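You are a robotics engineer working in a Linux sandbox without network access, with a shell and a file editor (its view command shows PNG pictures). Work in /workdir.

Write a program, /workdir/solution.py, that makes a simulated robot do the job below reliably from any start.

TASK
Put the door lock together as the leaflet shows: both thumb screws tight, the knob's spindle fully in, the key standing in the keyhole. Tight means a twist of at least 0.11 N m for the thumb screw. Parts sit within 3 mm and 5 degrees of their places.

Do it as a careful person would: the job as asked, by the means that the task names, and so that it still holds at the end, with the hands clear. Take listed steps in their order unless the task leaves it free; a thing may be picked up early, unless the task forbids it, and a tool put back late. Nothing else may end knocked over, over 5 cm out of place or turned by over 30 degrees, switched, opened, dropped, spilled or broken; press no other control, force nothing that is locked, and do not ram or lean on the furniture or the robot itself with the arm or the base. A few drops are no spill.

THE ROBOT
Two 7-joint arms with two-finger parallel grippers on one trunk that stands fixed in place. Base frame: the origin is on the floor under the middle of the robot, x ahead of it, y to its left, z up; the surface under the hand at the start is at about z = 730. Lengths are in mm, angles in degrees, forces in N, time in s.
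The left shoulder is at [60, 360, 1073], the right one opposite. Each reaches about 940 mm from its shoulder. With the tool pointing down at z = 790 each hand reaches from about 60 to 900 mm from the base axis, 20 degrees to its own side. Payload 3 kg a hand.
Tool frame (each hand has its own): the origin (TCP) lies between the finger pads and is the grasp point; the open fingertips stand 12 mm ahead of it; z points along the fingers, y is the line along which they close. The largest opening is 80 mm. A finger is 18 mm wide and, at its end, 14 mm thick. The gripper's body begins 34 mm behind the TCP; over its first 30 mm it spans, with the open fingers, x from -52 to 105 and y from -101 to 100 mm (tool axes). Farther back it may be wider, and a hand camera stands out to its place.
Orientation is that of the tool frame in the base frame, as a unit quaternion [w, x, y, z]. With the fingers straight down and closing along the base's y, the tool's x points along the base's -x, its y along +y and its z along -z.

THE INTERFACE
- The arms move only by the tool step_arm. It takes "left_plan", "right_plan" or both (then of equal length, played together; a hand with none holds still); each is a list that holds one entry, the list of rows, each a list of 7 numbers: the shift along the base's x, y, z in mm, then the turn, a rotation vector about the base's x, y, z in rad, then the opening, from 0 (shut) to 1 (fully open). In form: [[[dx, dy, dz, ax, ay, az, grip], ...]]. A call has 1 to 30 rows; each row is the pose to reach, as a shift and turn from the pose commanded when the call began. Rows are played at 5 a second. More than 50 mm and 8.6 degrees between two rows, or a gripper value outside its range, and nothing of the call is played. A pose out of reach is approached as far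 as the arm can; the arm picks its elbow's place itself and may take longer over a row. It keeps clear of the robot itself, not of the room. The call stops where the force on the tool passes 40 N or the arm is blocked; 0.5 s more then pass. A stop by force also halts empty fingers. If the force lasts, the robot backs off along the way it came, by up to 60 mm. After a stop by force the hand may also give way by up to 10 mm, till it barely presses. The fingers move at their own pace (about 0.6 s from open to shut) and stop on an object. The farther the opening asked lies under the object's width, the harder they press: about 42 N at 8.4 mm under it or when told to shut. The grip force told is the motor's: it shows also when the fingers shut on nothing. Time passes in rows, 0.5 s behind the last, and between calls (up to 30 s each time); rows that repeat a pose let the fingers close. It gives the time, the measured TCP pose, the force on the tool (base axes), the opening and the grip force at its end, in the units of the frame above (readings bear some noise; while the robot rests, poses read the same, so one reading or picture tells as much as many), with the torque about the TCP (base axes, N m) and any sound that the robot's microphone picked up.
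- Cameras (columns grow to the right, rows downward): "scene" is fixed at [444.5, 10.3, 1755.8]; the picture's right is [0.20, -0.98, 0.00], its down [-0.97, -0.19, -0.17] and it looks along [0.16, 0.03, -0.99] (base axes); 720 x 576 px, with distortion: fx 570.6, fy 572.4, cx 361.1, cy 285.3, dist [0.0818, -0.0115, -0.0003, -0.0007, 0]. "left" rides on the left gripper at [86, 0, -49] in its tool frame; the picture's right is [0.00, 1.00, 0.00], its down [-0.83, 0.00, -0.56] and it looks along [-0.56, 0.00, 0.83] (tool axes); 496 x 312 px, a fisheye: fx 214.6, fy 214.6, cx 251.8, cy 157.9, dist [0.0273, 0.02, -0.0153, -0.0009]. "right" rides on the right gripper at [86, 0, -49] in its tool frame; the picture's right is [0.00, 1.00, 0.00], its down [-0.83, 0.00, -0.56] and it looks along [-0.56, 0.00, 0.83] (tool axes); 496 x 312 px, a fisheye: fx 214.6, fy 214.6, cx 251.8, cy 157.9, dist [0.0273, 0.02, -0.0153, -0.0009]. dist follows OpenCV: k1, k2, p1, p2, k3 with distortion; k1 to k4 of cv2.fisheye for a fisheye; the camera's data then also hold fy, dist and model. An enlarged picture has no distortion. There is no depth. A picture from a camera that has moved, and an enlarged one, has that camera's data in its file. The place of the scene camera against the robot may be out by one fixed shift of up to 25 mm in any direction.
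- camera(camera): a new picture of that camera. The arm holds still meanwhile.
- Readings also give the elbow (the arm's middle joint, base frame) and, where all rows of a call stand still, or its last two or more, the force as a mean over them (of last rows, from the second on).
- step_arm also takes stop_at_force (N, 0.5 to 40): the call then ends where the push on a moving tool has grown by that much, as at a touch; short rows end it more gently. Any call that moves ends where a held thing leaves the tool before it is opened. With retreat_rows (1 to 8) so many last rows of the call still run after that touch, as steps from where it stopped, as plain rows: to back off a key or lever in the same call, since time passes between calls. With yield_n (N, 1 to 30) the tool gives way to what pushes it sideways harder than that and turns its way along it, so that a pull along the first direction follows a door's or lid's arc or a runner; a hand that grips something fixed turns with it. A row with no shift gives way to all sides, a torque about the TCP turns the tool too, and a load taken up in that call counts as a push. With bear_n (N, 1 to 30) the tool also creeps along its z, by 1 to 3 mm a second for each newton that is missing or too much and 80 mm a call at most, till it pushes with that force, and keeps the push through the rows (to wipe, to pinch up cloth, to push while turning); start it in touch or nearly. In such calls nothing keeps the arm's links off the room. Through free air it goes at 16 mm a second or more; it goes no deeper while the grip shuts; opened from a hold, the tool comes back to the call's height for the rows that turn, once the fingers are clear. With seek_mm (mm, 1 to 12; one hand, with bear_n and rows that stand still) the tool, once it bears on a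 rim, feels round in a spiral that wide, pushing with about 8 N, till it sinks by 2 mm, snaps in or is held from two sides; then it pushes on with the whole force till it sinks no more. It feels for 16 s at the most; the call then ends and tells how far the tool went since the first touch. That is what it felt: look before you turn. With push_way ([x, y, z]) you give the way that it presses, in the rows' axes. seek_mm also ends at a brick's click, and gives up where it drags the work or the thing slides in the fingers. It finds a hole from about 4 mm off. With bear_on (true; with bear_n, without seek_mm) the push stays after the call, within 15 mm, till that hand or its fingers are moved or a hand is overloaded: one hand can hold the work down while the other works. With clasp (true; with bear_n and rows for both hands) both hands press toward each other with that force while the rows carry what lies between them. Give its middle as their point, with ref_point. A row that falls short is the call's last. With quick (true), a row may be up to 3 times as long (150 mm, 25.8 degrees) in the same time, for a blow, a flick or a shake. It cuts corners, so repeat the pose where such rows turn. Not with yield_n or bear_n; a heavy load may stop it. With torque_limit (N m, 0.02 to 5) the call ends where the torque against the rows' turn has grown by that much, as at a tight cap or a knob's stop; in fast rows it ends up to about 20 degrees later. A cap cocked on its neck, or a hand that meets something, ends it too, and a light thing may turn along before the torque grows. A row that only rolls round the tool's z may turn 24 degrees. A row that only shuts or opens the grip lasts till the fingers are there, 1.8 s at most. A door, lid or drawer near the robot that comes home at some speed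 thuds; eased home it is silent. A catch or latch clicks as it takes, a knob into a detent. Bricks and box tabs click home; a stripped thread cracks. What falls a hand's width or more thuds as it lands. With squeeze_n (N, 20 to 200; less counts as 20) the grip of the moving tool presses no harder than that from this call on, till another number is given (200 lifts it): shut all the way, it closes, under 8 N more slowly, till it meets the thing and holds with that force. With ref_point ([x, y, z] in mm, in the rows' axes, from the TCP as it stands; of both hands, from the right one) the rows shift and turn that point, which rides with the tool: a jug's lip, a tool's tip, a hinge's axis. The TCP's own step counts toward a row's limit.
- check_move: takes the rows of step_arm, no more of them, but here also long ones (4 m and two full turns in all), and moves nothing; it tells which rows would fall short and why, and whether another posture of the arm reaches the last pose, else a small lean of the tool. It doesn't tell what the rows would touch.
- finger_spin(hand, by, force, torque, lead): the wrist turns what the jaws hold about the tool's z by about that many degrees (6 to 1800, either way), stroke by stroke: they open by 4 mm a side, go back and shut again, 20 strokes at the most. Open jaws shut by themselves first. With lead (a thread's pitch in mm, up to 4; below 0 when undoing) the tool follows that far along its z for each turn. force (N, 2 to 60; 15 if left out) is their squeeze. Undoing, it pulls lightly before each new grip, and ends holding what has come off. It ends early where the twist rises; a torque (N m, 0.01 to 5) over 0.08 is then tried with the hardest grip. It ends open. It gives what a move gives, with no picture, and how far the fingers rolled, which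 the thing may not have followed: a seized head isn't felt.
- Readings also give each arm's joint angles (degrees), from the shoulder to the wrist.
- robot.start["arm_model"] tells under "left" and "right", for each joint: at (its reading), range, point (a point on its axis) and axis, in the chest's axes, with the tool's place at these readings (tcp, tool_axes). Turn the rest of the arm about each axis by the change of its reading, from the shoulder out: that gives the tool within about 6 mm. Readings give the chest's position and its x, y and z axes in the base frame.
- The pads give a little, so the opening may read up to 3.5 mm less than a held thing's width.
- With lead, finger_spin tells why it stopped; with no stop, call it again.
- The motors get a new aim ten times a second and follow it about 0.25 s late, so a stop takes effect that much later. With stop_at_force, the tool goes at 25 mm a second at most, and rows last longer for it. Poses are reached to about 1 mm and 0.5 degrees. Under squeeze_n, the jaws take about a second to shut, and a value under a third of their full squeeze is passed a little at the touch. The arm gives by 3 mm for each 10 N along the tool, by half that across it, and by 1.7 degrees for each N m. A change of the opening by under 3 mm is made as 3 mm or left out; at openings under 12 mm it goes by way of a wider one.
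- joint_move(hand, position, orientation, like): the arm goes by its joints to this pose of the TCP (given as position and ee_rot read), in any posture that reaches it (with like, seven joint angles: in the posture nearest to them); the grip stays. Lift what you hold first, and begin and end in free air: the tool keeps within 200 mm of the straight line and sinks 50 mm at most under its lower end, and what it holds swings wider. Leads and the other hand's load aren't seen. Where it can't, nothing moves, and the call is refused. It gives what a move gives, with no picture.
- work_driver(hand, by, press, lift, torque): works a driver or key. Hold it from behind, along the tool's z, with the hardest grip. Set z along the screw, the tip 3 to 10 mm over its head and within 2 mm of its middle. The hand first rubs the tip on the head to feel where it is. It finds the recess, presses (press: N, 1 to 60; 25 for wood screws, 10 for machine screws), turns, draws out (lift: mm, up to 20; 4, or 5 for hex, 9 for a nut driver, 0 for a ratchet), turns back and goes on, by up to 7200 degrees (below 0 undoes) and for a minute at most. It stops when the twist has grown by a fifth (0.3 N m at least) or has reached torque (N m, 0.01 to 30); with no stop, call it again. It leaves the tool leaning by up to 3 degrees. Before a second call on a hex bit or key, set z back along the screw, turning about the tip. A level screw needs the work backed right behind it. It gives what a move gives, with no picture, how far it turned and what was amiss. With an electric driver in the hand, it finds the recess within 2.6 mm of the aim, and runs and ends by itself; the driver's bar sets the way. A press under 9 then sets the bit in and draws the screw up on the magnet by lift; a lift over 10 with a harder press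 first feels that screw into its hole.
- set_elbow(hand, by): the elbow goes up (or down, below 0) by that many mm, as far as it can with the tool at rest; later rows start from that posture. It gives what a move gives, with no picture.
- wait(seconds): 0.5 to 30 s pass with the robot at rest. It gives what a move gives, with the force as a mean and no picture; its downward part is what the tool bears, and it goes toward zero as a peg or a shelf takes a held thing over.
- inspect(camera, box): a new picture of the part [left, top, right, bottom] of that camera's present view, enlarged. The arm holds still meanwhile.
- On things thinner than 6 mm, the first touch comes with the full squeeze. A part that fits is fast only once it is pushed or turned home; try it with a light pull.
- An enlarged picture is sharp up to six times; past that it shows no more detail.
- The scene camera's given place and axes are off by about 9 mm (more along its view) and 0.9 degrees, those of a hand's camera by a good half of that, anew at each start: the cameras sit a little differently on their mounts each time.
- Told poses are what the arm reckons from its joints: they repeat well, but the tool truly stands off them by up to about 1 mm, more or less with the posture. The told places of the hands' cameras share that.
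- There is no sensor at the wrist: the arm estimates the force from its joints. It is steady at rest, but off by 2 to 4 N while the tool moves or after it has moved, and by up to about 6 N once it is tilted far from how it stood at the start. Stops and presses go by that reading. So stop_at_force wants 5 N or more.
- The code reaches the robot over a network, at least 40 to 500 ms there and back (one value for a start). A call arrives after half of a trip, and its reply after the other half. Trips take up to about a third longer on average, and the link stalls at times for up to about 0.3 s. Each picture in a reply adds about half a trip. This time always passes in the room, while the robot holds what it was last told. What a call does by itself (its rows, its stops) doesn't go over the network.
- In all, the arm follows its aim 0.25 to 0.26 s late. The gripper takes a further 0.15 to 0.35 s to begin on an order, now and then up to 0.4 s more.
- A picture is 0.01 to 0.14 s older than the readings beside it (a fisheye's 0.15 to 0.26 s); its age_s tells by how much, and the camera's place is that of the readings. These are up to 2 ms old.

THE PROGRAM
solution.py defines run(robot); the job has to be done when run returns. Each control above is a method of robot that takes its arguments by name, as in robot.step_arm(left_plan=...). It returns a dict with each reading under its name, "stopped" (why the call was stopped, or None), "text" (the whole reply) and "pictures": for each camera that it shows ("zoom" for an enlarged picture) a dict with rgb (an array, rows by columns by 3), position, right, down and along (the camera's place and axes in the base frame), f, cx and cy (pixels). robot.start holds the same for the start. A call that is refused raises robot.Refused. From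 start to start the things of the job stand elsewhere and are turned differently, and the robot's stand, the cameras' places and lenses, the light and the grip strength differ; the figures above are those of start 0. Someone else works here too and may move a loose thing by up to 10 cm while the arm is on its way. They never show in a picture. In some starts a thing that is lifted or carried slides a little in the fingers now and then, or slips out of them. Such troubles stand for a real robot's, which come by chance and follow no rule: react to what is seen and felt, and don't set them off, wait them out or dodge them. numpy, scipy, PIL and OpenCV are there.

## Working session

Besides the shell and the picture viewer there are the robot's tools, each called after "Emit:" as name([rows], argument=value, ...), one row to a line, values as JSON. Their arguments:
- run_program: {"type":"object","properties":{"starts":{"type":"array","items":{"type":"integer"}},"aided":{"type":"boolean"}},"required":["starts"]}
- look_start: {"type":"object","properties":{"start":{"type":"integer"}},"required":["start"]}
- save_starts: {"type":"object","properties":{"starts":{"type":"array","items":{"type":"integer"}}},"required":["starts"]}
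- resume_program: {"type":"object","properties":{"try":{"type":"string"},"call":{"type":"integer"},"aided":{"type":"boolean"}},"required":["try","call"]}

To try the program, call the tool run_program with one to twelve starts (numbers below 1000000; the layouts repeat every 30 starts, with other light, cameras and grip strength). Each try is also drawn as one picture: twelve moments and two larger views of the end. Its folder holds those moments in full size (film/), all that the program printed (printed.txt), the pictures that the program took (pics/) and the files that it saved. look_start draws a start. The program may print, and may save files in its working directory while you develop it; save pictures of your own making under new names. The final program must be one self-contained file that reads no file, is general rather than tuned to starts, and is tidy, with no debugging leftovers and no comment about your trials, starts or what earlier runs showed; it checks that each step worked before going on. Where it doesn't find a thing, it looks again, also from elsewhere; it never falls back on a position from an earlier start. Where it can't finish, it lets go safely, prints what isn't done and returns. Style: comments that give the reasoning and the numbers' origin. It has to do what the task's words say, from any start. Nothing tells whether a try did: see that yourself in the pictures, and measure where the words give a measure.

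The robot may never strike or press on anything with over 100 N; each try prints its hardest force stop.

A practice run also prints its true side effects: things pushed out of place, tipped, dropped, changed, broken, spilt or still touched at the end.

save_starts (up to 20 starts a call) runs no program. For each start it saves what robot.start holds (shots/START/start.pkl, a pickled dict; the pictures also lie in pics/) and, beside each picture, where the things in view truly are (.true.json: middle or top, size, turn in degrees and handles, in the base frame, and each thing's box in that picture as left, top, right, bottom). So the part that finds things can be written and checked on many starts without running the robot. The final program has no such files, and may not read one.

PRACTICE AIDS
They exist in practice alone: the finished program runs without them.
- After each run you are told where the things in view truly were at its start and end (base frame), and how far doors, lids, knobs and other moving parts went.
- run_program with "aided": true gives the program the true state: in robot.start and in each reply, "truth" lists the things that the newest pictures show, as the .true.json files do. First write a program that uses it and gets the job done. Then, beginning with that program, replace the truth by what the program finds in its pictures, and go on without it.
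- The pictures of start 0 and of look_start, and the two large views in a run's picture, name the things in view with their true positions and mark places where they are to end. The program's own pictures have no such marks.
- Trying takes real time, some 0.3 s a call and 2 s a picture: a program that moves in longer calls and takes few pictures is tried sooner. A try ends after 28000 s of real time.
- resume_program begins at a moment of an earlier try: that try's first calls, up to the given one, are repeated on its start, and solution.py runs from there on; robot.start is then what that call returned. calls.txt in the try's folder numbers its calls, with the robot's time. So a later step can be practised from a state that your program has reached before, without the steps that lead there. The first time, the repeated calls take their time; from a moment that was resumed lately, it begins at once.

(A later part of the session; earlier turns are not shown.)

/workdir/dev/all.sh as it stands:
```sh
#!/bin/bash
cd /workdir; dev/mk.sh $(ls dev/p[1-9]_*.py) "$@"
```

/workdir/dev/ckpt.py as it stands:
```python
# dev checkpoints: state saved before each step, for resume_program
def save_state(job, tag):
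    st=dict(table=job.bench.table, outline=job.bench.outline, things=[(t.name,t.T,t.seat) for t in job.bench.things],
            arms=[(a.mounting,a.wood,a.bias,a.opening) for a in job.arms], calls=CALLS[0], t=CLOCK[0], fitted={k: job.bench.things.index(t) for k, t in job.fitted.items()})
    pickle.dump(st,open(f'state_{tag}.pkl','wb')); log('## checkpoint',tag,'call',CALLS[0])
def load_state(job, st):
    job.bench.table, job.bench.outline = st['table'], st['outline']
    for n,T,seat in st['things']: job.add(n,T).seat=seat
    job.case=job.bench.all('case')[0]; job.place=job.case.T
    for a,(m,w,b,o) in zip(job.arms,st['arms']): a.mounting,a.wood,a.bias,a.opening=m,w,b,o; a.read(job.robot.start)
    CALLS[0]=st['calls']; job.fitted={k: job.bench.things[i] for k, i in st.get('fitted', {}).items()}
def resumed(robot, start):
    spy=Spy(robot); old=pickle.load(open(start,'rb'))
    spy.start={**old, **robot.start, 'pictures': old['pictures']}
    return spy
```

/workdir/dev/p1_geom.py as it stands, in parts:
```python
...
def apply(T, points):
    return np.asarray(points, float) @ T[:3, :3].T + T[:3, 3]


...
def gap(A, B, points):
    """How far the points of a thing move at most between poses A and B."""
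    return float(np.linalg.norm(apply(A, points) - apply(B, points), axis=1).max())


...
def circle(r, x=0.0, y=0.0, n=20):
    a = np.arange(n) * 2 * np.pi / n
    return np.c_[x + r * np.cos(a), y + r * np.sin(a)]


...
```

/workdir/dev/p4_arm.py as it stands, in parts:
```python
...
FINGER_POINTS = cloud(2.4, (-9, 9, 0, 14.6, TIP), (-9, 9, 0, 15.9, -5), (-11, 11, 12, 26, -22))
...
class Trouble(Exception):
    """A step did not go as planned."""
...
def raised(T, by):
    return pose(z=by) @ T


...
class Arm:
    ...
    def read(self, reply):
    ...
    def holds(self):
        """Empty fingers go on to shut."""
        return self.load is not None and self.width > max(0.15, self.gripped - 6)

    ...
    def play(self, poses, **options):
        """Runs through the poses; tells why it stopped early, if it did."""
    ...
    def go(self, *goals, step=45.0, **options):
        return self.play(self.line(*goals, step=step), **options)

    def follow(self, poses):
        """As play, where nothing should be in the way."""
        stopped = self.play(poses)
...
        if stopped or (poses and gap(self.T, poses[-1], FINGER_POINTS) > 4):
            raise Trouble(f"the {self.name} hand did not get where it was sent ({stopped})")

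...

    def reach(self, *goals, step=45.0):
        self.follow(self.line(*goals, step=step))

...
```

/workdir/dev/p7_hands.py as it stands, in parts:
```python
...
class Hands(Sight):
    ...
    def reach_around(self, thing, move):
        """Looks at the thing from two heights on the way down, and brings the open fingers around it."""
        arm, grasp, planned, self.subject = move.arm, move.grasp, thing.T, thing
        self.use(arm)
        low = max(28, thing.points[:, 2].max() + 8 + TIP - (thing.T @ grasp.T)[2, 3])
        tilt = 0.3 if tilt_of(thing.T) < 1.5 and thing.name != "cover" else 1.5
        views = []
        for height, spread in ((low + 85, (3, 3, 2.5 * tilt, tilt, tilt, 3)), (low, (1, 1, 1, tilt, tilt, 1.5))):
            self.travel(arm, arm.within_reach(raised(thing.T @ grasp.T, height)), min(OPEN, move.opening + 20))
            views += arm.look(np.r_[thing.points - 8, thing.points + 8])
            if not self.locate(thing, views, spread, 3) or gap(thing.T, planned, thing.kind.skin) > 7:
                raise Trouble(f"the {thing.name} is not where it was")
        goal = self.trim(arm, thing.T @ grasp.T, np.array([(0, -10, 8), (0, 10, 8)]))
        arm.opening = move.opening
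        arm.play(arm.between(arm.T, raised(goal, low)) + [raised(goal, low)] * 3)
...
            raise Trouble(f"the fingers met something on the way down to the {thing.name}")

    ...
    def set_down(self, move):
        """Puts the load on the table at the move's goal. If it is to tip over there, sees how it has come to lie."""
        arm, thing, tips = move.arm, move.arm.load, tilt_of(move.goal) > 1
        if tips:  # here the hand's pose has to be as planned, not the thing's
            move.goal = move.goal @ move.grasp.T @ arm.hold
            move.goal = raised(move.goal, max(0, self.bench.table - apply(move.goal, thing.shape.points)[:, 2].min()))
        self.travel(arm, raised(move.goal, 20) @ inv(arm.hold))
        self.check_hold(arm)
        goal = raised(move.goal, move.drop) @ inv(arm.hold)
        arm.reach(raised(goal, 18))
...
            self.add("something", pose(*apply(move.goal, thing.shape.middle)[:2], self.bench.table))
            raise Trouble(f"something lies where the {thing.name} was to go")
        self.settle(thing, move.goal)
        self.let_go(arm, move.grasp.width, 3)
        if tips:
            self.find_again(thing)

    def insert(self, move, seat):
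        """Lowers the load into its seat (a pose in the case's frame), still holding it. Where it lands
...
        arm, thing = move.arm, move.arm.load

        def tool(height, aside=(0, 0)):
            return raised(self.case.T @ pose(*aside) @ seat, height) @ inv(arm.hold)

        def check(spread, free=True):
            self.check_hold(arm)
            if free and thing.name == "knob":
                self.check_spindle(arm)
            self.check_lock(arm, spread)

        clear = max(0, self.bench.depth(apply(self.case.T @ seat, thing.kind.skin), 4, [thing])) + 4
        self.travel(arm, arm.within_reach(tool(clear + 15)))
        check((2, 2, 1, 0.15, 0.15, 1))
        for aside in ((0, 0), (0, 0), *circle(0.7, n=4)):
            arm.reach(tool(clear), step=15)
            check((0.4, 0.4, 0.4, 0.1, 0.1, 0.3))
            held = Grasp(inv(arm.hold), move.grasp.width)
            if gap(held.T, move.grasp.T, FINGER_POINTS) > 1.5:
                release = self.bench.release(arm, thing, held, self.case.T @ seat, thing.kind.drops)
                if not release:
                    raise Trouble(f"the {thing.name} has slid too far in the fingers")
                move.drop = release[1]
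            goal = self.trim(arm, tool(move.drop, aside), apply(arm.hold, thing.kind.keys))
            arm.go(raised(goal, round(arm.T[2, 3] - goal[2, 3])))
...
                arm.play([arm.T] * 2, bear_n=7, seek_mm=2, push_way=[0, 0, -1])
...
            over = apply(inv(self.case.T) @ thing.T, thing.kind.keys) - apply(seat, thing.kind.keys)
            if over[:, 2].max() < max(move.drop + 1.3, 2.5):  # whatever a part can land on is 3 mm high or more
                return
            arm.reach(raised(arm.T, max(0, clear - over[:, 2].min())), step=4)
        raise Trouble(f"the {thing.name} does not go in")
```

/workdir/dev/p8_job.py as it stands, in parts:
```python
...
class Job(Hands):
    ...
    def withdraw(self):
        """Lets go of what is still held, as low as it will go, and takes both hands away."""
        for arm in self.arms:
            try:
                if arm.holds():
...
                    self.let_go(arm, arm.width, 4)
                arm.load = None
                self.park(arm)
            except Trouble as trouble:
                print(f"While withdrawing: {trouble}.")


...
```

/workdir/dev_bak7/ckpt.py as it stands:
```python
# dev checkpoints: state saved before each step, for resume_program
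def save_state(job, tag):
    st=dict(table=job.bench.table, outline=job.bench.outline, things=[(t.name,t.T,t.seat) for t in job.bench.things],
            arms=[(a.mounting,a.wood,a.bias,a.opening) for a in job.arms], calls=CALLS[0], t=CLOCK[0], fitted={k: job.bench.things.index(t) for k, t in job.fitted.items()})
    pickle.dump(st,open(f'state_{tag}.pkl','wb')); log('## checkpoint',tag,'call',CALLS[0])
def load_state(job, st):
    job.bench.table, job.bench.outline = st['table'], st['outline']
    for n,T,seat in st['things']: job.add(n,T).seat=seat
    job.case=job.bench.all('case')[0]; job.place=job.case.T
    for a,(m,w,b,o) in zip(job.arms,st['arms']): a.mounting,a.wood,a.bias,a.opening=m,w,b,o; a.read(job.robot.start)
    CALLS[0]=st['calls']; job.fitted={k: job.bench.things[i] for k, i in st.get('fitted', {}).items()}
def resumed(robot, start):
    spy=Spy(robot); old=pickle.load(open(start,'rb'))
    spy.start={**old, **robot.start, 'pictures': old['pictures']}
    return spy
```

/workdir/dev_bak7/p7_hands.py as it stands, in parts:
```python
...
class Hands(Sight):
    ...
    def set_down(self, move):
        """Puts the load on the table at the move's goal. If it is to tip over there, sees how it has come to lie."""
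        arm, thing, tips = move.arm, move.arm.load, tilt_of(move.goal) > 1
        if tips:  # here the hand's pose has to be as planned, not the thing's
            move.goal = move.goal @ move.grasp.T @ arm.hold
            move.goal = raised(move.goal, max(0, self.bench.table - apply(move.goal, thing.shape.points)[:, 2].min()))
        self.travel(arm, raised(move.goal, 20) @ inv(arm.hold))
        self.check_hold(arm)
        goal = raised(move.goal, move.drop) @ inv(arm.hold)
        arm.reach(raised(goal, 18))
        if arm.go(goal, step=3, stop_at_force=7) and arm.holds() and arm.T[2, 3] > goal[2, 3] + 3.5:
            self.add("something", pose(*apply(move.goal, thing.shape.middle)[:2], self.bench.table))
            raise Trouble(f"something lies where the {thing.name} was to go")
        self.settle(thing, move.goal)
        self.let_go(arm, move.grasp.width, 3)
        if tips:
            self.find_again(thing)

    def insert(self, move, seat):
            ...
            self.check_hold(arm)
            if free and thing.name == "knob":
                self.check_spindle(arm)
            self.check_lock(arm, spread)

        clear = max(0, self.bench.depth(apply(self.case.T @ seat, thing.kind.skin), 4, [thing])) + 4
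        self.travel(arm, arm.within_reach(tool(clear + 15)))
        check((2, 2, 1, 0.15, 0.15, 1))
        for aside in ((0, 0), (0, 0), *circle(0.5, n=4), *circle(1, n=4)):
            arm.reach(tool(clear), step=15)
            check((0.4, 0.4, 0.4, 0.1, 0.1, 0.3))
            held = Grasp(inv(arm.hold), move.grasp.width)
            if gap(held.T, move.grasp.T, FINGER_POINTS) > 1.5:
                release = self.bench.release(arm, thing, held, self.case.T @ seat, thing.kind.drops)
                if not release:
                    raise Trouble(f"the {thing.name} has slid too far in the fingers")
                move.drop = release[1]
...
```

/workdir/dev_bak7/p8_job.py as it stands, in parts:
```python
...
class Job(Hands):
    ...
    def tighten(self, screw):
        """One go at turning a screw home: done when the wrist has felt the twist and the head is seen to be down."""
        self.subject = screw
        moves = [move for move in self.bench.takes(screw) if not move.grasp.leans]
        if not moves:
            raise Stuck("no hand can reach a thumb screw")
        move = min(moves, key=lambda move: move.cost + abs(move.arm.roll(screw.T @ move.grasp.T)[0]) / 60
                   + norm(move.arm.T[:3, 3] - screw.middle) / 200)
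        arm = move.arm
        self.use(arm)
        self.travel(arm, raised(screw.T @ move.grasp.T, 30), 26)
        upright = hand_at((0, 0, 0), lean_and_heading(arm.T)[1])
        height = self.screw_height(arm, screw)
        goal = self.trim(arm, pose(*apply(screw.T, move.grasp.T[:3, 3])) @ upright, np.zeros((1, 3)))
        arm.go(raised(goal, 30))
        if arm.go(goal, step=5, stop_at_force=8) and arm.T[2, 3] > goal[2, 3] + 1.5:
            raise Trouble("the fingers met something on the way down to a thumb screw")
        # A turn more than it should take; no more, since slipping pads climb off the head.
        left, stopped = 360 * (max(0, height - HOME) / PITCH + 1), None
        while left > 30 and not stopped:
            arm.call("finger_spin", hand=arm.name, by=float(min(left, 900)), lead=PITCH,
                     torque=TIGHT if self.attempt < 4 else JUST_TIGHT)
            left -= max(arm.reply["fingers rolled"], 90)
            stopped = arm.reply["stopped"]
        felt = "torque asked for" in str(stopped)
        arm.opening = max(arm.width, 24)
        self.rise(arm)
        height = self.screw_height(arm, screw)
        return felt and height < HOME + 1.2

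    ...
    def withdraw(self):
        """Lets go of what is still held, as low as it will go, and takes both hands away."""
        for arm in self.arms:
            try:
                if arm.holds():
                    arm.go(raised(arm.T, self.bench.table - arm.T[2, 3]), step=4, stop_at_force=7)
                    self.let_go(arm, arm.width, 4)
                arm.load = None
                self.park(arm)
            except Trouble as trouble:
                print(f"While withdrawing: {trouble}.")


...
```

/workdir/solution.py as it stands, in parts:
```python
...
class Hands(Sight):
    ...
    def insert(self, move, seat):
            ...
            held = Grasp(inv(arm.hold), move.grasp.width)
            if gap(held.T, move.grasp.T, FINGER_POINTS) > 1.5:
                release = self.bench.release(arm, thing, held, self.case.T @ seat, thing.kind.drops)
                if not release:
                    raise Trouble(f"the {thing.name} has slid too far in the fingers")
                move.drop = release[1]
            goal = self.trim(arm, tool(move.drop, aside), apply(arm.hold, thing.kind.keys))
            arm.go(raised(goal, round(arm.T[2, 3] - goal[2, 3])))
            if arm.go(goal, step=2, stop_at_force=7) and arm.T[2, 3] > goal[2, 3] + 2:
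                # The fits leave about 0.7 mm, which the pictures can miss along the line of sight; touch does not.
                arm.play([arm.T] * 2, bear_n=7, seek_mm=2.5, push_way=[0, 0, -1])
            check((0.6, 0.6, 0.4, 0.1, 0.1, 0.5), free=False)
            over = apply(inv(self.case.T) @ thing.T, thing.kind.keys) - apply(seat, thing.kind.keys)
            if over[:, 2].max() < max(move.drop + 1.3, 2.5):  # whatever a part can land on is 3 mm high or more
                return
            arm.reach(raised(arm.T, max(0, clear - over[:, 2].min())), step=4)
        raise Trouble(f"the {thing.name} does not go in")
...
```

```bash
cd /workdir && python - <<'E'
p='dev/p4_arm.py'; s=open(p).read()
old=s[s.index('    def follow(self, poses):'):s.index('    def reach(self')]
new='''    def follow(self, poses):
        """As play, where nothing should be in the way."""
        stopped = self.play(poses)
        # Rows count from the commanded pose, and after a touch that lies some millimetres beyond the true one.
        if poses and not stopped and 2.5 < gap(self.T, poses[-1], FINGER_POINTS) < 9:
            stopped = self.go(poses[-1])
        if stopped or (poses and gap(self.T, poses[-1], FINGER_POINTS) > 4):
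            raise Trouble(f"the {self.name} hand did not get where it was sent ({stopped})")

    def lower(self, goal, step):
        """Down to goal, stopping at a touch (7 N is just over the reading's error). Tells how far it stayed above."""
        self.go(goal, step=step, stop_at_force=7)
        return self.T[2, 3] - goal[2, 3]

'''
s=s.replace(old,new); open(p,'w').write(s)

p='dev/p7_hands.py'; s=open(p).read()
def rep(old,new):
    global s
    assert s.count(old)==1, old
    s=s.replace(old,new)
rep("        if arm.go(goal, step=5, stop_at_force=8) and arm.T[2, 3] > goal[2, 3] + 1.5:\n","        if arm.lower(goal, 5) > 2:\n")
rep("        if arm.go(goal, step=3, stop_at_force=7) and arm.holds() and arm.T[2, 3] > goal[2, 3] + 3.5:\n","        if arm.lower(goal, 3) > 3.5 and arm.holds():\n")
old=s[s.index("            if arm.go(goal, step=2, stop_at_force=7)"):s.index("            over = apply(")]
rep(old,'''            landed = arm.lower(goal, 2) > 2
            if landed:  # pictures and arm together can miss by more than the 0.7 mm of play; this may drag the case a little
                arm.play([arm.T] * 2, bear_n=7, seek_mm=2, push_way=[0, 0, -1])
            check((3, 3, 0.4, 0.1, 0.1, 1.5) if landed else (0.6, 0.6, 0.4, 0.1, 0.1, 0.5), free=False)
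''')
rep("(0, 0), (0, 0), *circle(0.5, n=4), *circle(1, n=4))","(0, 0), (0, 0), *circle(0.7, n=4))")
rep('''Where it
        lands on something, it is lifted, measured anew and tried again, then a little to each side."""''','''Where it lands
        on a rim, it feels for the way in. Failing that, it is lifted and tried again, then a little to each side."""''')
open(p,'w').write(s)
p='dev/p8_job.py'; s=open(p).read()
rep("        if arm.go(goal, step=5, stop_at_force=8) and arm.T[2, 3] > goal[2, 3] + 1.5:\n","        if arm.lower(goal, 5) > 2:\n")
rep("arm.go(raised(arm.T, self.bench.table - arm.T[2, 3]), step=4, stop_at_force=7)","arm.lower(raised(arm.T, self.bench.table - arm.T[2, 3]), 4)")
open(p,'w').write(s)
E
grep -c . runs/030_start1*/log.txt; grep -h "stop_at_force': 8" runs/030_*/log.txt | cut -c1-140 | head; cat dev/p1_geom.py
```

```text
runs/030_start121/log.txt:673
runs/030_start123/log.txt:490
runs/030_start127/log.txt:906
runs/030_start129/log.txt:515
runs/030_start135/log.txt:587
runs/030_start144/log.txt:553
runs/030_start145/log.txt:518
runs/030_start147/log.txt:559
import copy
import itertools
import math

import cv2
import numpy as np
from numpy.lib.stride_tricks import sliding_window_view
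from scipy.ndimage import distance_transform_edt
from scipy.optimize import least_squares
from scipy.spatial import ConvexHull
from scipy.spatial.distance import cdist
from scipy.spatial.transform import Rotation

# ----------------------------------------------------------------------------
# Rigid poses: 4 x 4 matrices, lengths in mm, angles in degrees.
# ----------------------------------------------------------------------------


def pose(x=0.0, y=0.0, z=0.0, yaw=0.0, pitch=0.0, roll=0.0):
    T = np.eye(4)
    T[:3, :3] = Rotation.from_euler("ZYX", [yaw, pitch, roll], degrees=True).as_matrix()
    T[:3, 3] = x, y, z
    return T


def nudge(v):
    """The pose of a shift v[:3] and a rotation vector v[3:]."""
    T = np.eye(4)
    T[:3, :3] = cv2.Rodrigues(np.radians(np.asarray(v[3:], float)))[0]
    T[:3, 3] = v[:3]
    return T


def twist(T):
    """The inverse of nudge."""
    return np.r_[T[:3, 3], Rotation.from_matrix(T[:3, :3]).as_rotvec(degrees=True)]


def inv(T):
    out = np.eye(4)
    out[:3, :3] = T[:3, :3].T
    out[:3, 3] = -T[:3, :3].T @ T[:3, 3]
    return out


def apply(T, points):
    return np.asarray(points, float) @ T[:3, :3].T + T[:3, 3]


def norm(v):
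    return float(np.linalg.norm(v))


def wrap(angle, period=360.0):
    return (angle + period / 2) % period - period / 2


def yaw_of(T):
    return math.degrees(math.atan2(T[1, 0] - T[0, 1], T[0, 0] + T[1, 1]))


def gap(A, B, points):
    """How far the points of a thing move at most between poses A and B."""
    return float(np.linalg.norm(apply(A, points) - apply(B, points), axis=1).max())


def tilt_of(T):
    return math.degrees(math.acos(min(1.0, max(-1.0, T[2, 2]))))


# ----------------------------------------------------------------------------
# Solids with flat faces. A solid is a list of faces, a face a list of loops.
# ----------------------------------------------------------------------------


def circle(r, x=0.0, y=0.0, n=20):
    a = np.arange(n) * 2 * np.pi / n
    return np.c_[x + r * np.cos(a), y + r * np.sin(a)]


def rect(x0, x1, y0, y1):
    return np.array([[x0, y0], [x1, y0], [x1, y1], [x0, y1]], float)


def walls(rings):
    return [[np.array([a[i - 1], a[i], b[i], b[i - 1]])] for a, b in zip(rings, rings[1:]) for i in range(len(a))]


def loft(levels, holes=()):
    """The solid through (outline, z) levels from below; holes are given the same way."""
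    faces, bottom, top = [], [], []
    for k, stack in enumerate([levels, *holes]):
        rings = [np.c_[np.asarray(line, float), np.full(len(line), z)] for line, z in stack]
        counterclockwise = cv2.contourArea(np.float32(rings[0][:, :2]), True) > 0
        if counterclockwise != (k == 0):
            rings = [ring[::-1] for ring in rings]
        faces += walls(rings)
        bottom.append(rings[0][::-1])
        top.append(rings[-1])
    return faces + [bottom, top]


def prism(outline, z0, z1, *holes):
    return loft([(outline, z0), (outline, z1)], [[(h, z0), (h, z1)] for h in holes])


def box(x0, x1, y0, y1, z0, z1):
    return prism(rect(x0, x1, y0, y1), z0, z1)


def lathe(profile, x=0.0, y=0.0, bore=0.0, n=20):
    """The solid of revolution of (radius, z) points, with a bore of that radius."""
    hole = [[(circle(bore, x, y, n), profile[i][1]) for i in (0, -1)]] if bore else []
    return loft([(circle(r, x, y, n), z) for r, z in profile], hole)


def wire(path, r):
    """A round wire along a path that is nowhere upright."""
    path = np.array(path, float)
    rings = []
    for point, run in zip(path, np.gradient(path, axis=0)):
        side = np.cross(run, [0, 0, 1])
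        rings.append(point + circle(r, n=12) @ [side / norm(side), np.cross(run, side) / norm(run) / norm(side)])
    return walls(rings) + [[rings[0][::-1]], [rings[-1]]]


def placed(T, solid):
    return [[apply(T, loop) for loop in face] for face in solid]


class Shape:
    """Solids joined into one thing, sorted by their look: brass, grey (iron, steel, paper) or wood."""

    def __init__(self, brass=(), grey=(), wood=()):
        self.faces, sides, owner, normals, edges, pairs = [], [], [], [], [], []
        for look, solid in [(k, solid) for k, group in enumerate((brass, grey, wood)) for solid in group]:
            unpaired = {}
            for face in solid:
                number = len(normals)
                self.faces.append((face, look))
                area = np.cross(face[0], np.roll(face[0], -1, 0)).sum(0)
                normals.append(area / (norm(area) + 1e-12))
                for loop in face:
                    for a, b in zip(loop, np.roll(loop, -1, 0)):
                        sides.append((a, b))
                        owner.append(number)
                        other = unpaired.pop((b.tobytes(), a.tobytes()), None)
                        if other is None:
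                            unpaired[a.tobytes(), b.tobytes()] = number
                        else:
                            edges.append((a, b))
                            pairs.append((other, number))
        self.sides, self.owner = np.array(sides), np.array(owner)
        self.normals, self.edges, self.pairs = np.array(normals), np.array(edges), np.array(pairs)
        first = np.unique(self.owner, return_index=True)[1]
        self.offsets = (self.sides[first, 0] * self.normals).sum(1)
        # Facets of round faces meet at 30 degrees or less and draw no line.
        self.sharp = (self.normals[self.pairs[:, 0]] * self.normals[self.pairs[:, 1]]).sum(1) < 0.82
        self.points = np.unique(self.sides[:, 0].round(2), axis=0)
        self.middle = (self.points.min(0) + self.points.max(0)) / 2
        self.radius = float(np.linalg.norm(self.points - self.middle, axis=1).max())

    def relief(self, T, cell, border=8):
        """This shape at T from above: the first cell's number, and each cell's height and look (-1: none)."""
        ends = apply(T, self.points)[:, :2]
        first = np.floor((ends.min(0) - border) / cell).astype(int)
        size = np.ceil((ends.max(0) + border) / cell).astype(int) - first + 1
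        heights, looks = np.full(size[::-1], -1e3, np.float32), np.full(size[::-1], -1, np.int8)
        for (face, look), normal in zip(self.faces, self.normals @ T[:3, :3].T):
            if normal[2] > 0.02:
                loops = [apply(T, loop) for loop in face]
                cells = [loop[:, :2] / cell - first for loop in loops]
                low, high = np.floor(cells[0].min(0)).astype(int), np.ceil(cells[0].max(0)).astype(int) + 1
                mask = np.zeros((high - low)[::-1], np.uint8)
                cv2.fillPoly(mask, [np.int32(np.rint((c - low) * 16)) for c in cells], 1, shift=4)
                x, y = ((np.arange(low[k], high[k]) + first[k]) * cell for k in (0, 1))
                z = (normal @ loops[0][0] - normal[0] * x - normal[1] * y[:, None]) / normal[2]
                z = np.clip(z, loops[0][:, 2].min(), loops[0][:, 2].max())
                window = np.s_[low[1]:high[1], low[0]:high[0]]
                above = (mask > 0) & (z > heights[window])
                heights[window][above], looks[window][above] = z[above], look
        return first, heights, looks

    def resting(self, up):
        """The pose in which this shape stands on z = 0 with that direction of its own pointing up."""
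        T = nudge(np.r_[0, 0, 0, Rotation.align_vectors([[0, 0, 1]], [up])[0].as_rotvec(degrees=True)])
        return pose(z=-apply(T, self.points)[:, 2].min()) @ T

    def facing(self, eye):
        return self.normals @ eye > self.offsets

    def hides(self, eye, points):
        """Which of the points lie behind this shape, seen from eye (all in its own frame)."""
        hidden = np.zeros(len(points), bool)
        keep = self.facing(eye)[self.owner]
        if not len(points) or not keep.any():
            return hidden
        faces, first = np.unique(self.owner[keep], return_index=True)
        rays = points - eye
        # Crossing counts in a picture plane that is square to the line of sight.
        along = (self.middle - eye) / norm(self.middle - eye)
        right = np.cross(along, [0.36, 0.48, 0.8])
        axes = np.array([right, np.cross(along, right), along]).T
        ends, seen = (self.sides[keep] - eye) @ axes, rays @ axes
        ends = np.float32(ends[..., :2] / np.maximum(ends[..., 2:], 1.0))
        near = np.flatnonzero(seen[:, 2] > 1.0)
        uv = np.float32(seen[near, :2] / seen[near, 2:])
        inside = ((uv > ends.min((0, 1))) & (uv < ends.max((0, 1)))).all(1)
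        near, uv = near[inside], uv[inside]
        if not len(near):
            return hidden
        (u0, v0), (u1, v1), u, v = ends[:, 0].T, ends[:, 1].T, uv[:, :1], uv[:, 1:]
        crosses = ((v0 > v) != (v1 > v)) & (((u1 - u0) * (v - v0) > (u - u0) * (v1 - v0)) == (v1 > v0))
        covered = np.logical_xor.reduceat(crosses, first, axis=1)
        behind = points[near] @ self.normals[faces].T < self.offsets[faces] - 0.15
        hidden[near] = (covered & behind).any(1)
        return hidden

    def outline(self, eye, step):
        """Edge numbers and places along them, every step mm on the lines that eye would see."""
        front = self.facing(eye)[self.pairs]
        drawn = np.flatnonzero((front[:, 0] != front[:, 1]) | (self.sharp & front.any(1)))
        run = self.edges[drawn, 1] - self.edges[drawn, 0]
        sight = self.edges[drawn].mean(1) - eye
        length = np.linalg.norm(np.cross(run, sight), axis=1) / np.linalg.norm(sight, axis=1)
        total = np.cumsum(length)
        marks = np.arange(step / 2, total[-1], step)
        k = np.searchsorted(total, marks)
        return drawn[k], np.clip(1 - (total[k] - marks) / length[k], 0.02, 0.98)

    def at(self, edge, t):
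        """Points and directions for what outline gave."""
        run = self.edges[edge, 1] - self.edges[edge, 0]
        return self.edges[edge, 0] + run * t[:, None], run / np.linalg.norm(run, axis=1, keepdims=True)
```

```bash
cd /workdir && dev/all.sh dev/hooks.py dev/ckpt.py && python -c "import ast;ast.parse(open('solution.py').read())" && tail -5 solution.py && grep -n "^def run" solution.py
```

```text
    CALLS[0]=st['calls']; job.fitted={k: job.bench.things[i] for k, i in st.get('fitted', {}).items()}
def resumed(robot, start):
    spy=Spy(robot); old=pickle.load(open(start,'rb'))
    spy.start={**old, **robot.start, 'pictures': old['pictures']}
    return spy
2149:def run(robot):
2228:def run(robot): _run(Spy(robot))
```

Emit:
run_program(starts=[131,132,133,134,137,138,140,141])

```text
start 131: the program ran to its end; ended at 1182 s after 576 calls; force stops 0; side effects: none; picture: runs/033_start131/film.png
truly, at the start (base frame, mm): lock case middle [671.0, 79.0, 742.0], turned 60.0 degrees; dead bolt middle [570.0, 367.0, 737.0], turned 38.0 degrees; latch bolt middle [655.0, 345.0, 737.0], turned -90.0 degrees; square-holed follower middle [787.0, 0.0, 739.0], turned 15.0 degrees; latch spring middle [586.0, -291.0, 737.0], turned 171.0 degrees; lock lever middle [791.0, 419.0, 751.0], turned 1.0 degrees; lock lever middle [791.0, 364.0, 751.0], turned 1.0 degrees; lock lever middle [792.0, 309.0, 751.0], turned 1.0 degrees; lock cover middle [791.0, -265.0, 748.0], turned 51.0 degrees; door knob middle [582.0, -349.0, 767.0], turned 89.0 degrees; iron key middle [640.0, -156.0, 774.0], turned -87.0 degrees; thumb screw middle [636.0, -66.0, 767.0], turned -87.0 degrees; thumb screw middle [638.0, -111.0, 767.0], turned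 -87.0 degrees; screw holder middle [640.0, -141.0, 748.0], turned -87.0 degrees; cover holder middle [764.0, -165.0, 739.0], turned -85.0 degrees; lever holder middle [795.0, 364.0, 740.0], turned -89.0 degrees
truly, at the end (base frame, mm): lock case middle [645.0, 73.0, 742.0], turned 119.0 degrees; dead bolt middle [643.0, 106.0, 740.0], turned 119.0 degrees; latch bolt middle [609.0, 72.0, 740.0], turned 119.0 degrees; square-holed follower middle [644.0, 32.0, 742.0], turned 121.0 degrees; latch spring middle [621.0, 81.0, 740.0], turned 118.0 degrees; lock lever middle [652.0, 87.0, 737.0], turned 119.0 degrees; lock lever middle [652.0, 87.0, 743.0], turned 119.0 degrees; lock lever middle [652.0, 87.0, 740.0], turned 119.0 degrees; lock cover middle [644.0, 73.0, 758.0], turned 119.0 degrees; door knob middle [649.0, 35.0, 773.0], turned -152.0 degrees; iron key middle [670.0, 96.0, 771.0], turned 119.0 degrees; thumb screw middle [606.0, 121.0, 754.0], turned -164.0 degrees; thumb screw middle [706.0, 38.0, 754.0], turned 164.0 degrees
Trying again: the left hand did not get where it was sent (stopped in row 9 (left hand): the held thing left the tool; the commanded pose is now the measured one).
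The lock is put together.

start 132: the program ran to its end; ended at 1085 s after 571 calls; force stops 0; side effects: none; picture: runs/033_start132/film.png
truly, at the start (base frame, mm): lock case middle [707.0, -71.0, 742.0], turned 167.0 degrees; dead bolt middle [585.0, 245.0, 737.0], turned -136.0 degrees; latch bolt middle [674.0, 241.0, 737.0], turned -89.0 degrees; square-holed follower middle [734.0, 37.0, 739.0], turned 64.0 degrees; latch spring middle [577.0, -35.0, 737.0], turned -87.0 degrees; lock lever middle [768.0, 331.0, 751.0], turned -2.0 degrees; lock lever middle [766.0, 276.0, 751.0], turned -2.0 degrees; lock lever middle [764.0, 221.0, 751.0], turned -2.0 degrees; lock cover middle [795.0, -350.0, 747.0], turned 88.0 degrees; door knob middle [573.0, -266.0, 767.0], turned 82.0 degrees; iron key middle [600.0, -340.0, 774.0], turned -108.0 degrees; thumb screw middle [628.0, -254.0, 767.0], turned -108.0 degrees; thumb screw middle [614.0, -297.0, 767.0], turned -108.0 degrees; screw holder middle [605.0, -325.0, 748.0], turned -108.0 degrees; lever holder middle [770.0, 276.0, 740.0], turned -92.0 degrees; cover holder middle [745.0, -244.0, 739.0], turned -71.0 degrees
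truly, at the end (base frame, mm): lock case middle [652.0, 11.0, 742.0], turned 120.0 degrees; dead bolt middle [651.0, 43.0, 740.0], turned 120.0 degrees; latch bolt middle [616.0, 9.0, 740.0], turned 120.0 degrees; square-holed follower middle [653.0, -31.0, 742.0], turned 119.0 degrees; latch spring middle [627.0, 19.0, 740.0], turned 120.0 degrees; lock lever middle [659.0, 24.0, 737.0], turned 121.0 degrees; lock lever middle [659.0, 24.0, 740.0], turned 121.0 degrees; lock lever middle [659.0, 24.0, 743.0], turned 120.0 degrees; lock cover middle [652.0, 10.0, 758.0], turned 120.0 degrees; door knob middle [657.0, -28.0, 773.0], turned 119.0 degrees; iron key middle [676.0, 34.0, 771.0], turned 119.0 degrees; thumb screw middle [613.0, 57.0, 754.0], turned -151.0 degrees; thumb screw middle [714.0, -23.0, 754.0], turned 120.0 degrees; screw holder middle [605.0, -325.0, 748.0], turned -108.0 degrees
The lock is put together.

start 133: the program ran to its end; ended at 1021 s after 656 calls; force stops 0; side effects: none; picture: runs/033_start133/film.png
truly, at the start (base frame, mm): lock case middle [796.0, 158.0, 742.0], turned 2.0 degrees; dead bolt middle [642.0, 369.0, 737.0], turned -64.0 degrees; latch bolt middle [756.0, 340.0, 737.0], turned -82.0 degrees; square-holed follower middle [824.0, 3.0, 739.0], turned 12.0 degrees; latch spring middle [751.0, -16.0, 737.0], turned -129.0 degrees; lock lever middle [856.0, 413.0, 751.0], turned -3.0 degrees; lock lever middle [853.0, 358.0, 751.0], turned -3.0 degrees; lock lever middle [850.0, 304.0, 751.0], turned -3.0 degrees; lock cover middle [831.0, -208.0, 753.0], turned 140.0 degrees; door knob middle [688.0, -347.0, 767.0], turned 145.0 degrees; iron key middle [620.0, -136.0, 774.0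], turned -87.0 degrees; thumb screw middle [616.0, -46.0, 767.0], turned -87.0 degrees; thumb screw middle [618.0, -91.0, 767.0], turned -87.0 degrees; screw holder middle [620.0, -121.0, 748.0], turned -87.0 degrees; cover holder middle [830.0, -148.0, 739.0], turned -93.0 degrees; lever holder middle [857.0, 358.0, 740.0], turned -93.0 degrees
truly, at the end (base frame, mm): lock case middle [631.0, 105.0, 742.0], turned -88.0 degrees; dead bolt middle [617.0, 76.0, 740.0], turned -88.0 degrees; latch bolt middle [664.0, 90.0, 740.0], turned -88.0 degrees; square-holed follower middle [650.0, 143.0, 742.0], turned -88.0 degrees; latch spring middle [650.0, 87.0, 740.0], turned -84.0 degrees; lock lever middle [618.0, 96.0, 737.0], turned -88.0 degrees; lock lever middle [619.0, 97.0, 740.0], turned -87.0 degrees; lock lever middle [619.0, 96.0, 743.0], turned -87.0 degrees; lock cover middle [631.0, 106.0, 758.0], turned -88.0 degrees; door knob middle [644.0, 143.0, 773.0], turned 92.0 degrees; iron key middle [598.0, 97.0, 771.0], turned -88.0 degrees; thumb screw middle [644.0, 46.0, 754.0], turned -104.0 degrees; thumb screw middle [592.0, 164.0, 754.0], turned -78.0 degrees
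The lock is put together.

start 134: the program ran to its end; ended at 1089 s after 584 calls; force stops 0; side effects: none; picture: runs/033_start134/film.png
truly, at the start (base frame, mm): lock case middle [688.0, 19.0, 742.0], turned 4.0 degrees; dead bolt middle [605.0, 130.0, 737.0], turned 7.0 degrees; latch bolt middle [784.0, -137.0, 737.0], turned -112.0 degrees; square-holed follower middle [608.0, -87.0, 739.0], turned -180.0 degrees; latch spring middle [564.0, -96.0, 737.0], turned 86.0 degrees; lock lever middle [832.0, 264.0, 751.0], turned -15.0 degrees; lock lever middle [818.0, 211.0, 751.0], turned -15.0 degrees; lock lever middle [804.0, 158.0, 751.0], turned -15.0 degrees; lock cover middle [769.0, -346.0, 755.0], turned -80.0 degrees; door knob middle [611.0, -486.0, 767.0], turned 24.0 degrees; iron key middle [639.0, -343.0, 774.0], turned -87.0 degrees; thumb screw middle [634.0, -253.0, 767.0], turned -87.0 degrees; thumb screw middle [636.0, -298.0, 767.0], turned -87.0 degrees; screw holder middle [638.0, -328.0, 748.0], turned -87.0 degrees; cover holder middle [789.0, -312.0, 739.0], turned -113.0 degrees; lever holder middle [821.0, 210.0, 740.0], turned -105.0 degrees
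truly, at the end (base frame, mm): lock case middle [680.0, 12.0, 742.0], turned -122.0 degrees; dead bolt middle [653.0, -4.0, 740.0], turned -122.0 degrees; latch bolt middle [699.0, -18.0, 740.0], turned -122.0 degrees; square-holed follower middle [716.0, 33.0, 742.0], turned -121.0 degrees; latch spring middle [686.0, -13.0, 740.0], turned -118.0 degrees; lock lever middle [664.0, 12.0, 743.0], turned -121.0 degrees; lock lever middle [664.0, 12.0, 740.0], turned -121.0 degrees; lock lever middle [664.0, 12.0, 737.0], turned -122.0 degrees; lock cover middle [680.0, 12.0, 758.0], turned -121.0 degrees; door knob middle [711.0, 36.0, 773.0], turned -121.0 degrees; iron key middle [647.0, 23.0, 771.0], turned -121.0 degrees; thumb screw middle [658.0, -44.0, 754.0], turned -61.0 degrees; thumb screw middle [680.0, 83.0, 754.0], turned -11.0 degrees; screw holder middle [638.0, -328.0, 748.0], turned -87.0 degrees
The lock is put together.

start 137: the program ran to its end; ended at 1009 s after 613 calls; force stops 0; side effects: none; picture: runs/033_start137/film.png
truly, at the start (base frame, mm): lock case middle [756.0, -6.0, 742.0], turned 5.0 degrees; dead bolt middle [659.0, 110.0, 737.0], turned 179.0 degrees; latch bolt middle [643.0, 226.0, 737.0], turned -100.0 degrees; square-holed follower middle [865.0, 301.0, 739.0], turned -108.0 degrees; latch spring middle [535.0, 204.0, 737.0], turned 62.0 degrees; lock lever middle [797.0, 215.0, 751.0], turned 4.0 degrees; lock lever middle [801.0, 160.0, 751.0], turned 4.0 degrees; lock lever middle [804.0, 105.0, 751.0], turned 4.0 degrees; lock cover middle [794.0, -209.0, 755.0], turned -14.0 degrees; door knob middle [588.0, -406.0, 767.0], turned -140.0 degrees; iron key middle [574.0, -239.0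, 774.0], turned -90.0 degrees; thumb screw middle [573.0, -149.0, 767.0], turned -90.0 degrees; thumb screw middle [574.0, -194.0, 767.0], turned -90.0 degrees; screw holder middle [574.0, -224.0, 748.0], turned -90.0 degrees; cover holder middle [785.0, -161.0, 739.0], turned -116.0 degrees; lever holder middle [804.0, 160.0, 740.0], turned -86.0 degrees
truly, at the end (base frame, mm): lock case middle [680.0, -30.0, 742.0], turned -150.0 degrees; dead bolt middle [648.0, -31.0, 740.0], turned -150.0 degrees; latch bolt middle [682.0, -65.0, 740.0], turned -150.0 degrees; square-holed follower middle [721.0, -29.0, 742.0], turned -150.0 degrees; latch spring middle [673.0, -54.0, 740.0], turned -150.0 degrees; lock lever middle [666.0, -23.0, 737.0], turned -151.0 degrees; lock lever middle [666.0, -23.0, 740.0], turned -150.0 degrees; lock lever middle [666.0, -23.0, 743.0], turned -150.0 degrees; lock cover middle [680.0, -30.0, 758.0], turned -150.0 degrees; door knob middle [718.0, -25.0, 773.0], turned 29.0 degrees; iron key middle [656.0, -3.0, 771.0], turned -151.0 degrees; thumb screw middle [633.0, -69.0, 754.0], turned -152.0 degrees; thumb screw middle [714.0, 32.0, 754.0], turned -146.0 degrees; screw holder middle [574.0, -223.0, 748.0], turned -90.0 degrees
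The lock is put together.

start 138: the program ran to its end; ended at 2891 s after 1184 calls; force stops 0; side effects: none; picture: runs/033_start138/film.png
truly, at the start (base frame, mm): lock case middle [658.0, 59.0, 742.0], turned -174.0 degrees; dead bolt middle [598.0, 375.0, 737.0], turned -24.0 degrees; latch bolt middle [638.0, 208.0, 737.0], turned -63.0 degrees; square-holed follower middle [791.0, 107.0, 739.0], turned -166.0 degrees; latch spring middle [568.0, -384.0, 737.0], turned 103.0 degrees; lock lever middle [801.0, 284.0, 751.0], turned 12.0 degrees; lock lever middle [813.0, 230.0, 751.0], turned 12.0 degrees; lock lever middle [824.0, 177.0, 751.0], turned 12.0 degrees; lock cover middle [798.0, -138.0, 755.0], turned -63.0 degrees; door knob middle [576.0, -157.0, 767.0], turned 95.0 degrees; iron key middle [652.0, -247.0, 774.0], turned -93.0 degrees; thumb screw middle [657.0, -157.0, 767.0], turned -93.0 degrees; thumb screw middle [655.0, -202.0, 767.0], turned -93.0 degrees; screw holder middle [653.0, -232.0, 748.0], turned -93.0 degrees; cover holder middle [779.0, -169.0, 739.0], turned -104.0 degrees; lever holder middle [816.0, 231.0, 740.0], turned -78.0 degrees
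truly, at the end (base frame, mm): lock case middle [635.0, 28.0, 742.0], turned 180.0 degrees; dead bolt middle [606.0, 43.0, 740.0], turned 180.0 degrees; latch bolt middle [619.0, -4.0, 740.0], turned -180.0 degrees; square-holed follower middle [671.0, 8.0, 742.0], turned -180.0 degrees; latch spring middle [616.0, 10.0, 740.0], turned -180.0 degrees; lock lever middle [626.0, 41.0, 743.0], turned -180.0 degrees; lock lever middle [626.0, 41.0, 737.0], turned -180.0 degrees; lock lever middle [626.0, 41.0, 740.0], turned -180.0 degrees; lock cover middle [635.0, 29.0, 758.0], turned 180.0 degrees; door knob middle [671.0, 13.0, 773.0], turned -90.0 degrees; iron key middle [607.0, 248.0, 734.0], turned 124.0 degrees; thumb screw middle [575.0, 18.0, 754.0], turned 180.0 degrees; thumb screw middle [695.0, 65.0, 754.0], turned -175.0 degrees; screw holder middle [653.0, -232.0, 748.0], turned -93.0 degrees
Trying again: the lever has slid too far in the fingers.
Trying again: the fingers met something on the way down to the lever.
The key seems to be off its seat.
Trying again: the fingers closed to 0.0 mm, not on the key.
Trying again: the fingers closed to 0.0 mm, not on the key.
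Stopped, because no hand can bring the key to its place. Not done: key.

start 140: the program ran to its end; ended at 1537 s after 685 calls; force stops 0; side effects: none; picture: runs/033_start140/film.png
truly, at the start (base frame, mm): lock case middle [646.0, 81.0, 742.0], turned -157.0 degrees; dead bolt middle [586.0, 238.0, 737.0], turned 66.0 degrees; latch bolt middle [677.0, 301.0, 737.0], turned -85.0 degrees; square-holed follower middle [619.0, 375.0, 739.0], turned 80.0 degrees; latch spring middle [811.0, -335.0, 737.0], turned 46.0 degrees; lock lever middle [785.0, 339.0, 751.0], turned 2.0 degrees; lock lever middle [786.0, 284.0, 751.0], turned 2.0 degrees; lock lever middle [788.0, 229.0, 751.0], turned 2.0 degrees; lock cover middle [810.0, -116.0, 750.0], turned -97.0 degrees; door knob middle [670.0, -90.0, 767.0], turned 163.0 degrees; iron key middle [635.0, -255.0, 774.0], turned -90.0 degrees; thumb screw middle [635.0, -165.0, 767.0], turned -90.0 degrees; thumb screw middle [635.0, -210.0, 767.0], turned -90.0 degrees; screw holder middle [635.0, -240.0, 748.0], turned -90.0 degrees; cover holder middle [771.0, -188.0, 739.0], turned -99.0 degrees
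truly, at the end (base frame, mm): lock case middle [646.0, 74.0, 742.0], turned 121.0 degrees; dead bolt middle [644.0, 106.0, 740.0], turned 121.0 degrees; latch bolt middle [610.0, 71.0, 740.0], turned 121.0 degrees; square-holed follower middle [647.0, 32.0, 742.0], turned 122.0 degrees; latch spring middle [621.0, 80.0, 740.0], turned 124.0 degrees; lock lever middle [652.0, 87.0, 737.0], turned 121.0 degrees; lock lever middle [652.0, 87.0, 740.0], turned 121.0 degrees; lock lever middle [652.0, 87.0, 743.0], turned 121.0 degrees; lock cover middle [645.0, 74.0, 758.0], turned 121.0 degrees; door knob middle [652.0, 35.0, 773.0], turned -58.0 degrees; iron key middle [670.0, 97.0, 771.0], turned 121.0 degrees; thumb screw middle [606.0, 120.0, 754.0], turned 152.0 degrees; thumb screw middle [708.0, 41.0, 754.0], turned 122.0 degrees; screw holder middle [634.0, -240.0, 748.0], turned -90.0 degrees
Trying again: the left hand did not get where it was sent (stopped in row 10 (left hand): the held thing left the tool; the commanded pose is now the measured one).
Trying again: the right hand did not get where it was sent (stopped in row 6 (right hand): the held thing left the tool; the commanded pose is now the measured one).
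The lock is put together.

start 141: the program ran to its end; ended at 1401 s after 625 calls; force stops 0; side effects: none; picture: runs/033_start141/film.png
truly, at the start (base frame, mm): lock case middle [677.0, 34.0, 742.0], turned -5.0 degrees; dead bolt middle [657.0, 343.0, 737.0], turned -72.0 degrees; latch bolt middle [807.0, 30.0, 737.0], turned -92.0 degrees; square-holed follower middle [869.0, 259.0, 739.0], turned -3.0 degrees; latch spring middle [557.0, -276.0, 737.0], turned -164.0 degrees; lock lever middle [764.0, 332.0, 751.0], turned 4.0 degrees; lock lever middle [768.0, 277.0, 751.0], turned 4.0 degrees; lock lever middle [772.0, 223.0, 751.0], turned 4.0 degrees; lock cover middle [796.0, -292.0, 748.0], turned 2.0 degrees; door knob middle [806.0, -416.0, 767.0], turned 172.0 degrees; iron key middle [649.0, -285.0, 774.0], turned -98.0 degrees; thumb screw middle [662.0, -196.0, 767.0], turned -98.0 degrees; thumb screw middle [656.0, -240.0, 767.0], turned -98.0 degrees; screw holder middle [651.0, -270.0, 748.0], turned -98.0 degrees; lever holder middle [772.0, 278.0, 740.0], turned -86.0 degrees; cover holder middle [771.0, -213.0, 739.0], turned -84.0 degrees
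truly, at the end (base frame, mm): lock case middle [670.0, 30.0, 742.0], turned 121.0 degrees; dead bolt middle [669.0, 63.0, 740.0], turned 121.0 degrees; latch bolt middle [635.0, 28.0, 740.0], turned 121.0 degrees; square-holed follower middle [671.0, -11.0, 742.0], turned 121.0 degrees; latch spring middle [646.0, 38.0, 740.0], turned 122.0 degrees; lock lever middle [677.0, 44.0, 737.0], turned 120.0 degrees; lock lever middle [677.0, 44.0, 740.0], turned 120.0 degrees; lock lever middle [677.0, 45.0, 743.0], turned 120.0 degrees; lock cover middle [670.0, 30.0, 758.0], turned 121.0 degrees; door knob middle [675.0, -9.0, 773.0], turned -59.0 degrees; iron key middle [694.0, 53.0, 771.0], turned 121.0 degrees; thumb screw middle [631.0, 77.0, 754.0], turned 122.0 degrees; thumb screw middle [732.0, -3.0, 754.0], turned 122.0 degrees; screw holder middle [651.0, -270.0, 748.0], turned -98.0 degrees
Trying again: the fingers closed to 0.0 mm, not on the follower.
The lock is put together.
```

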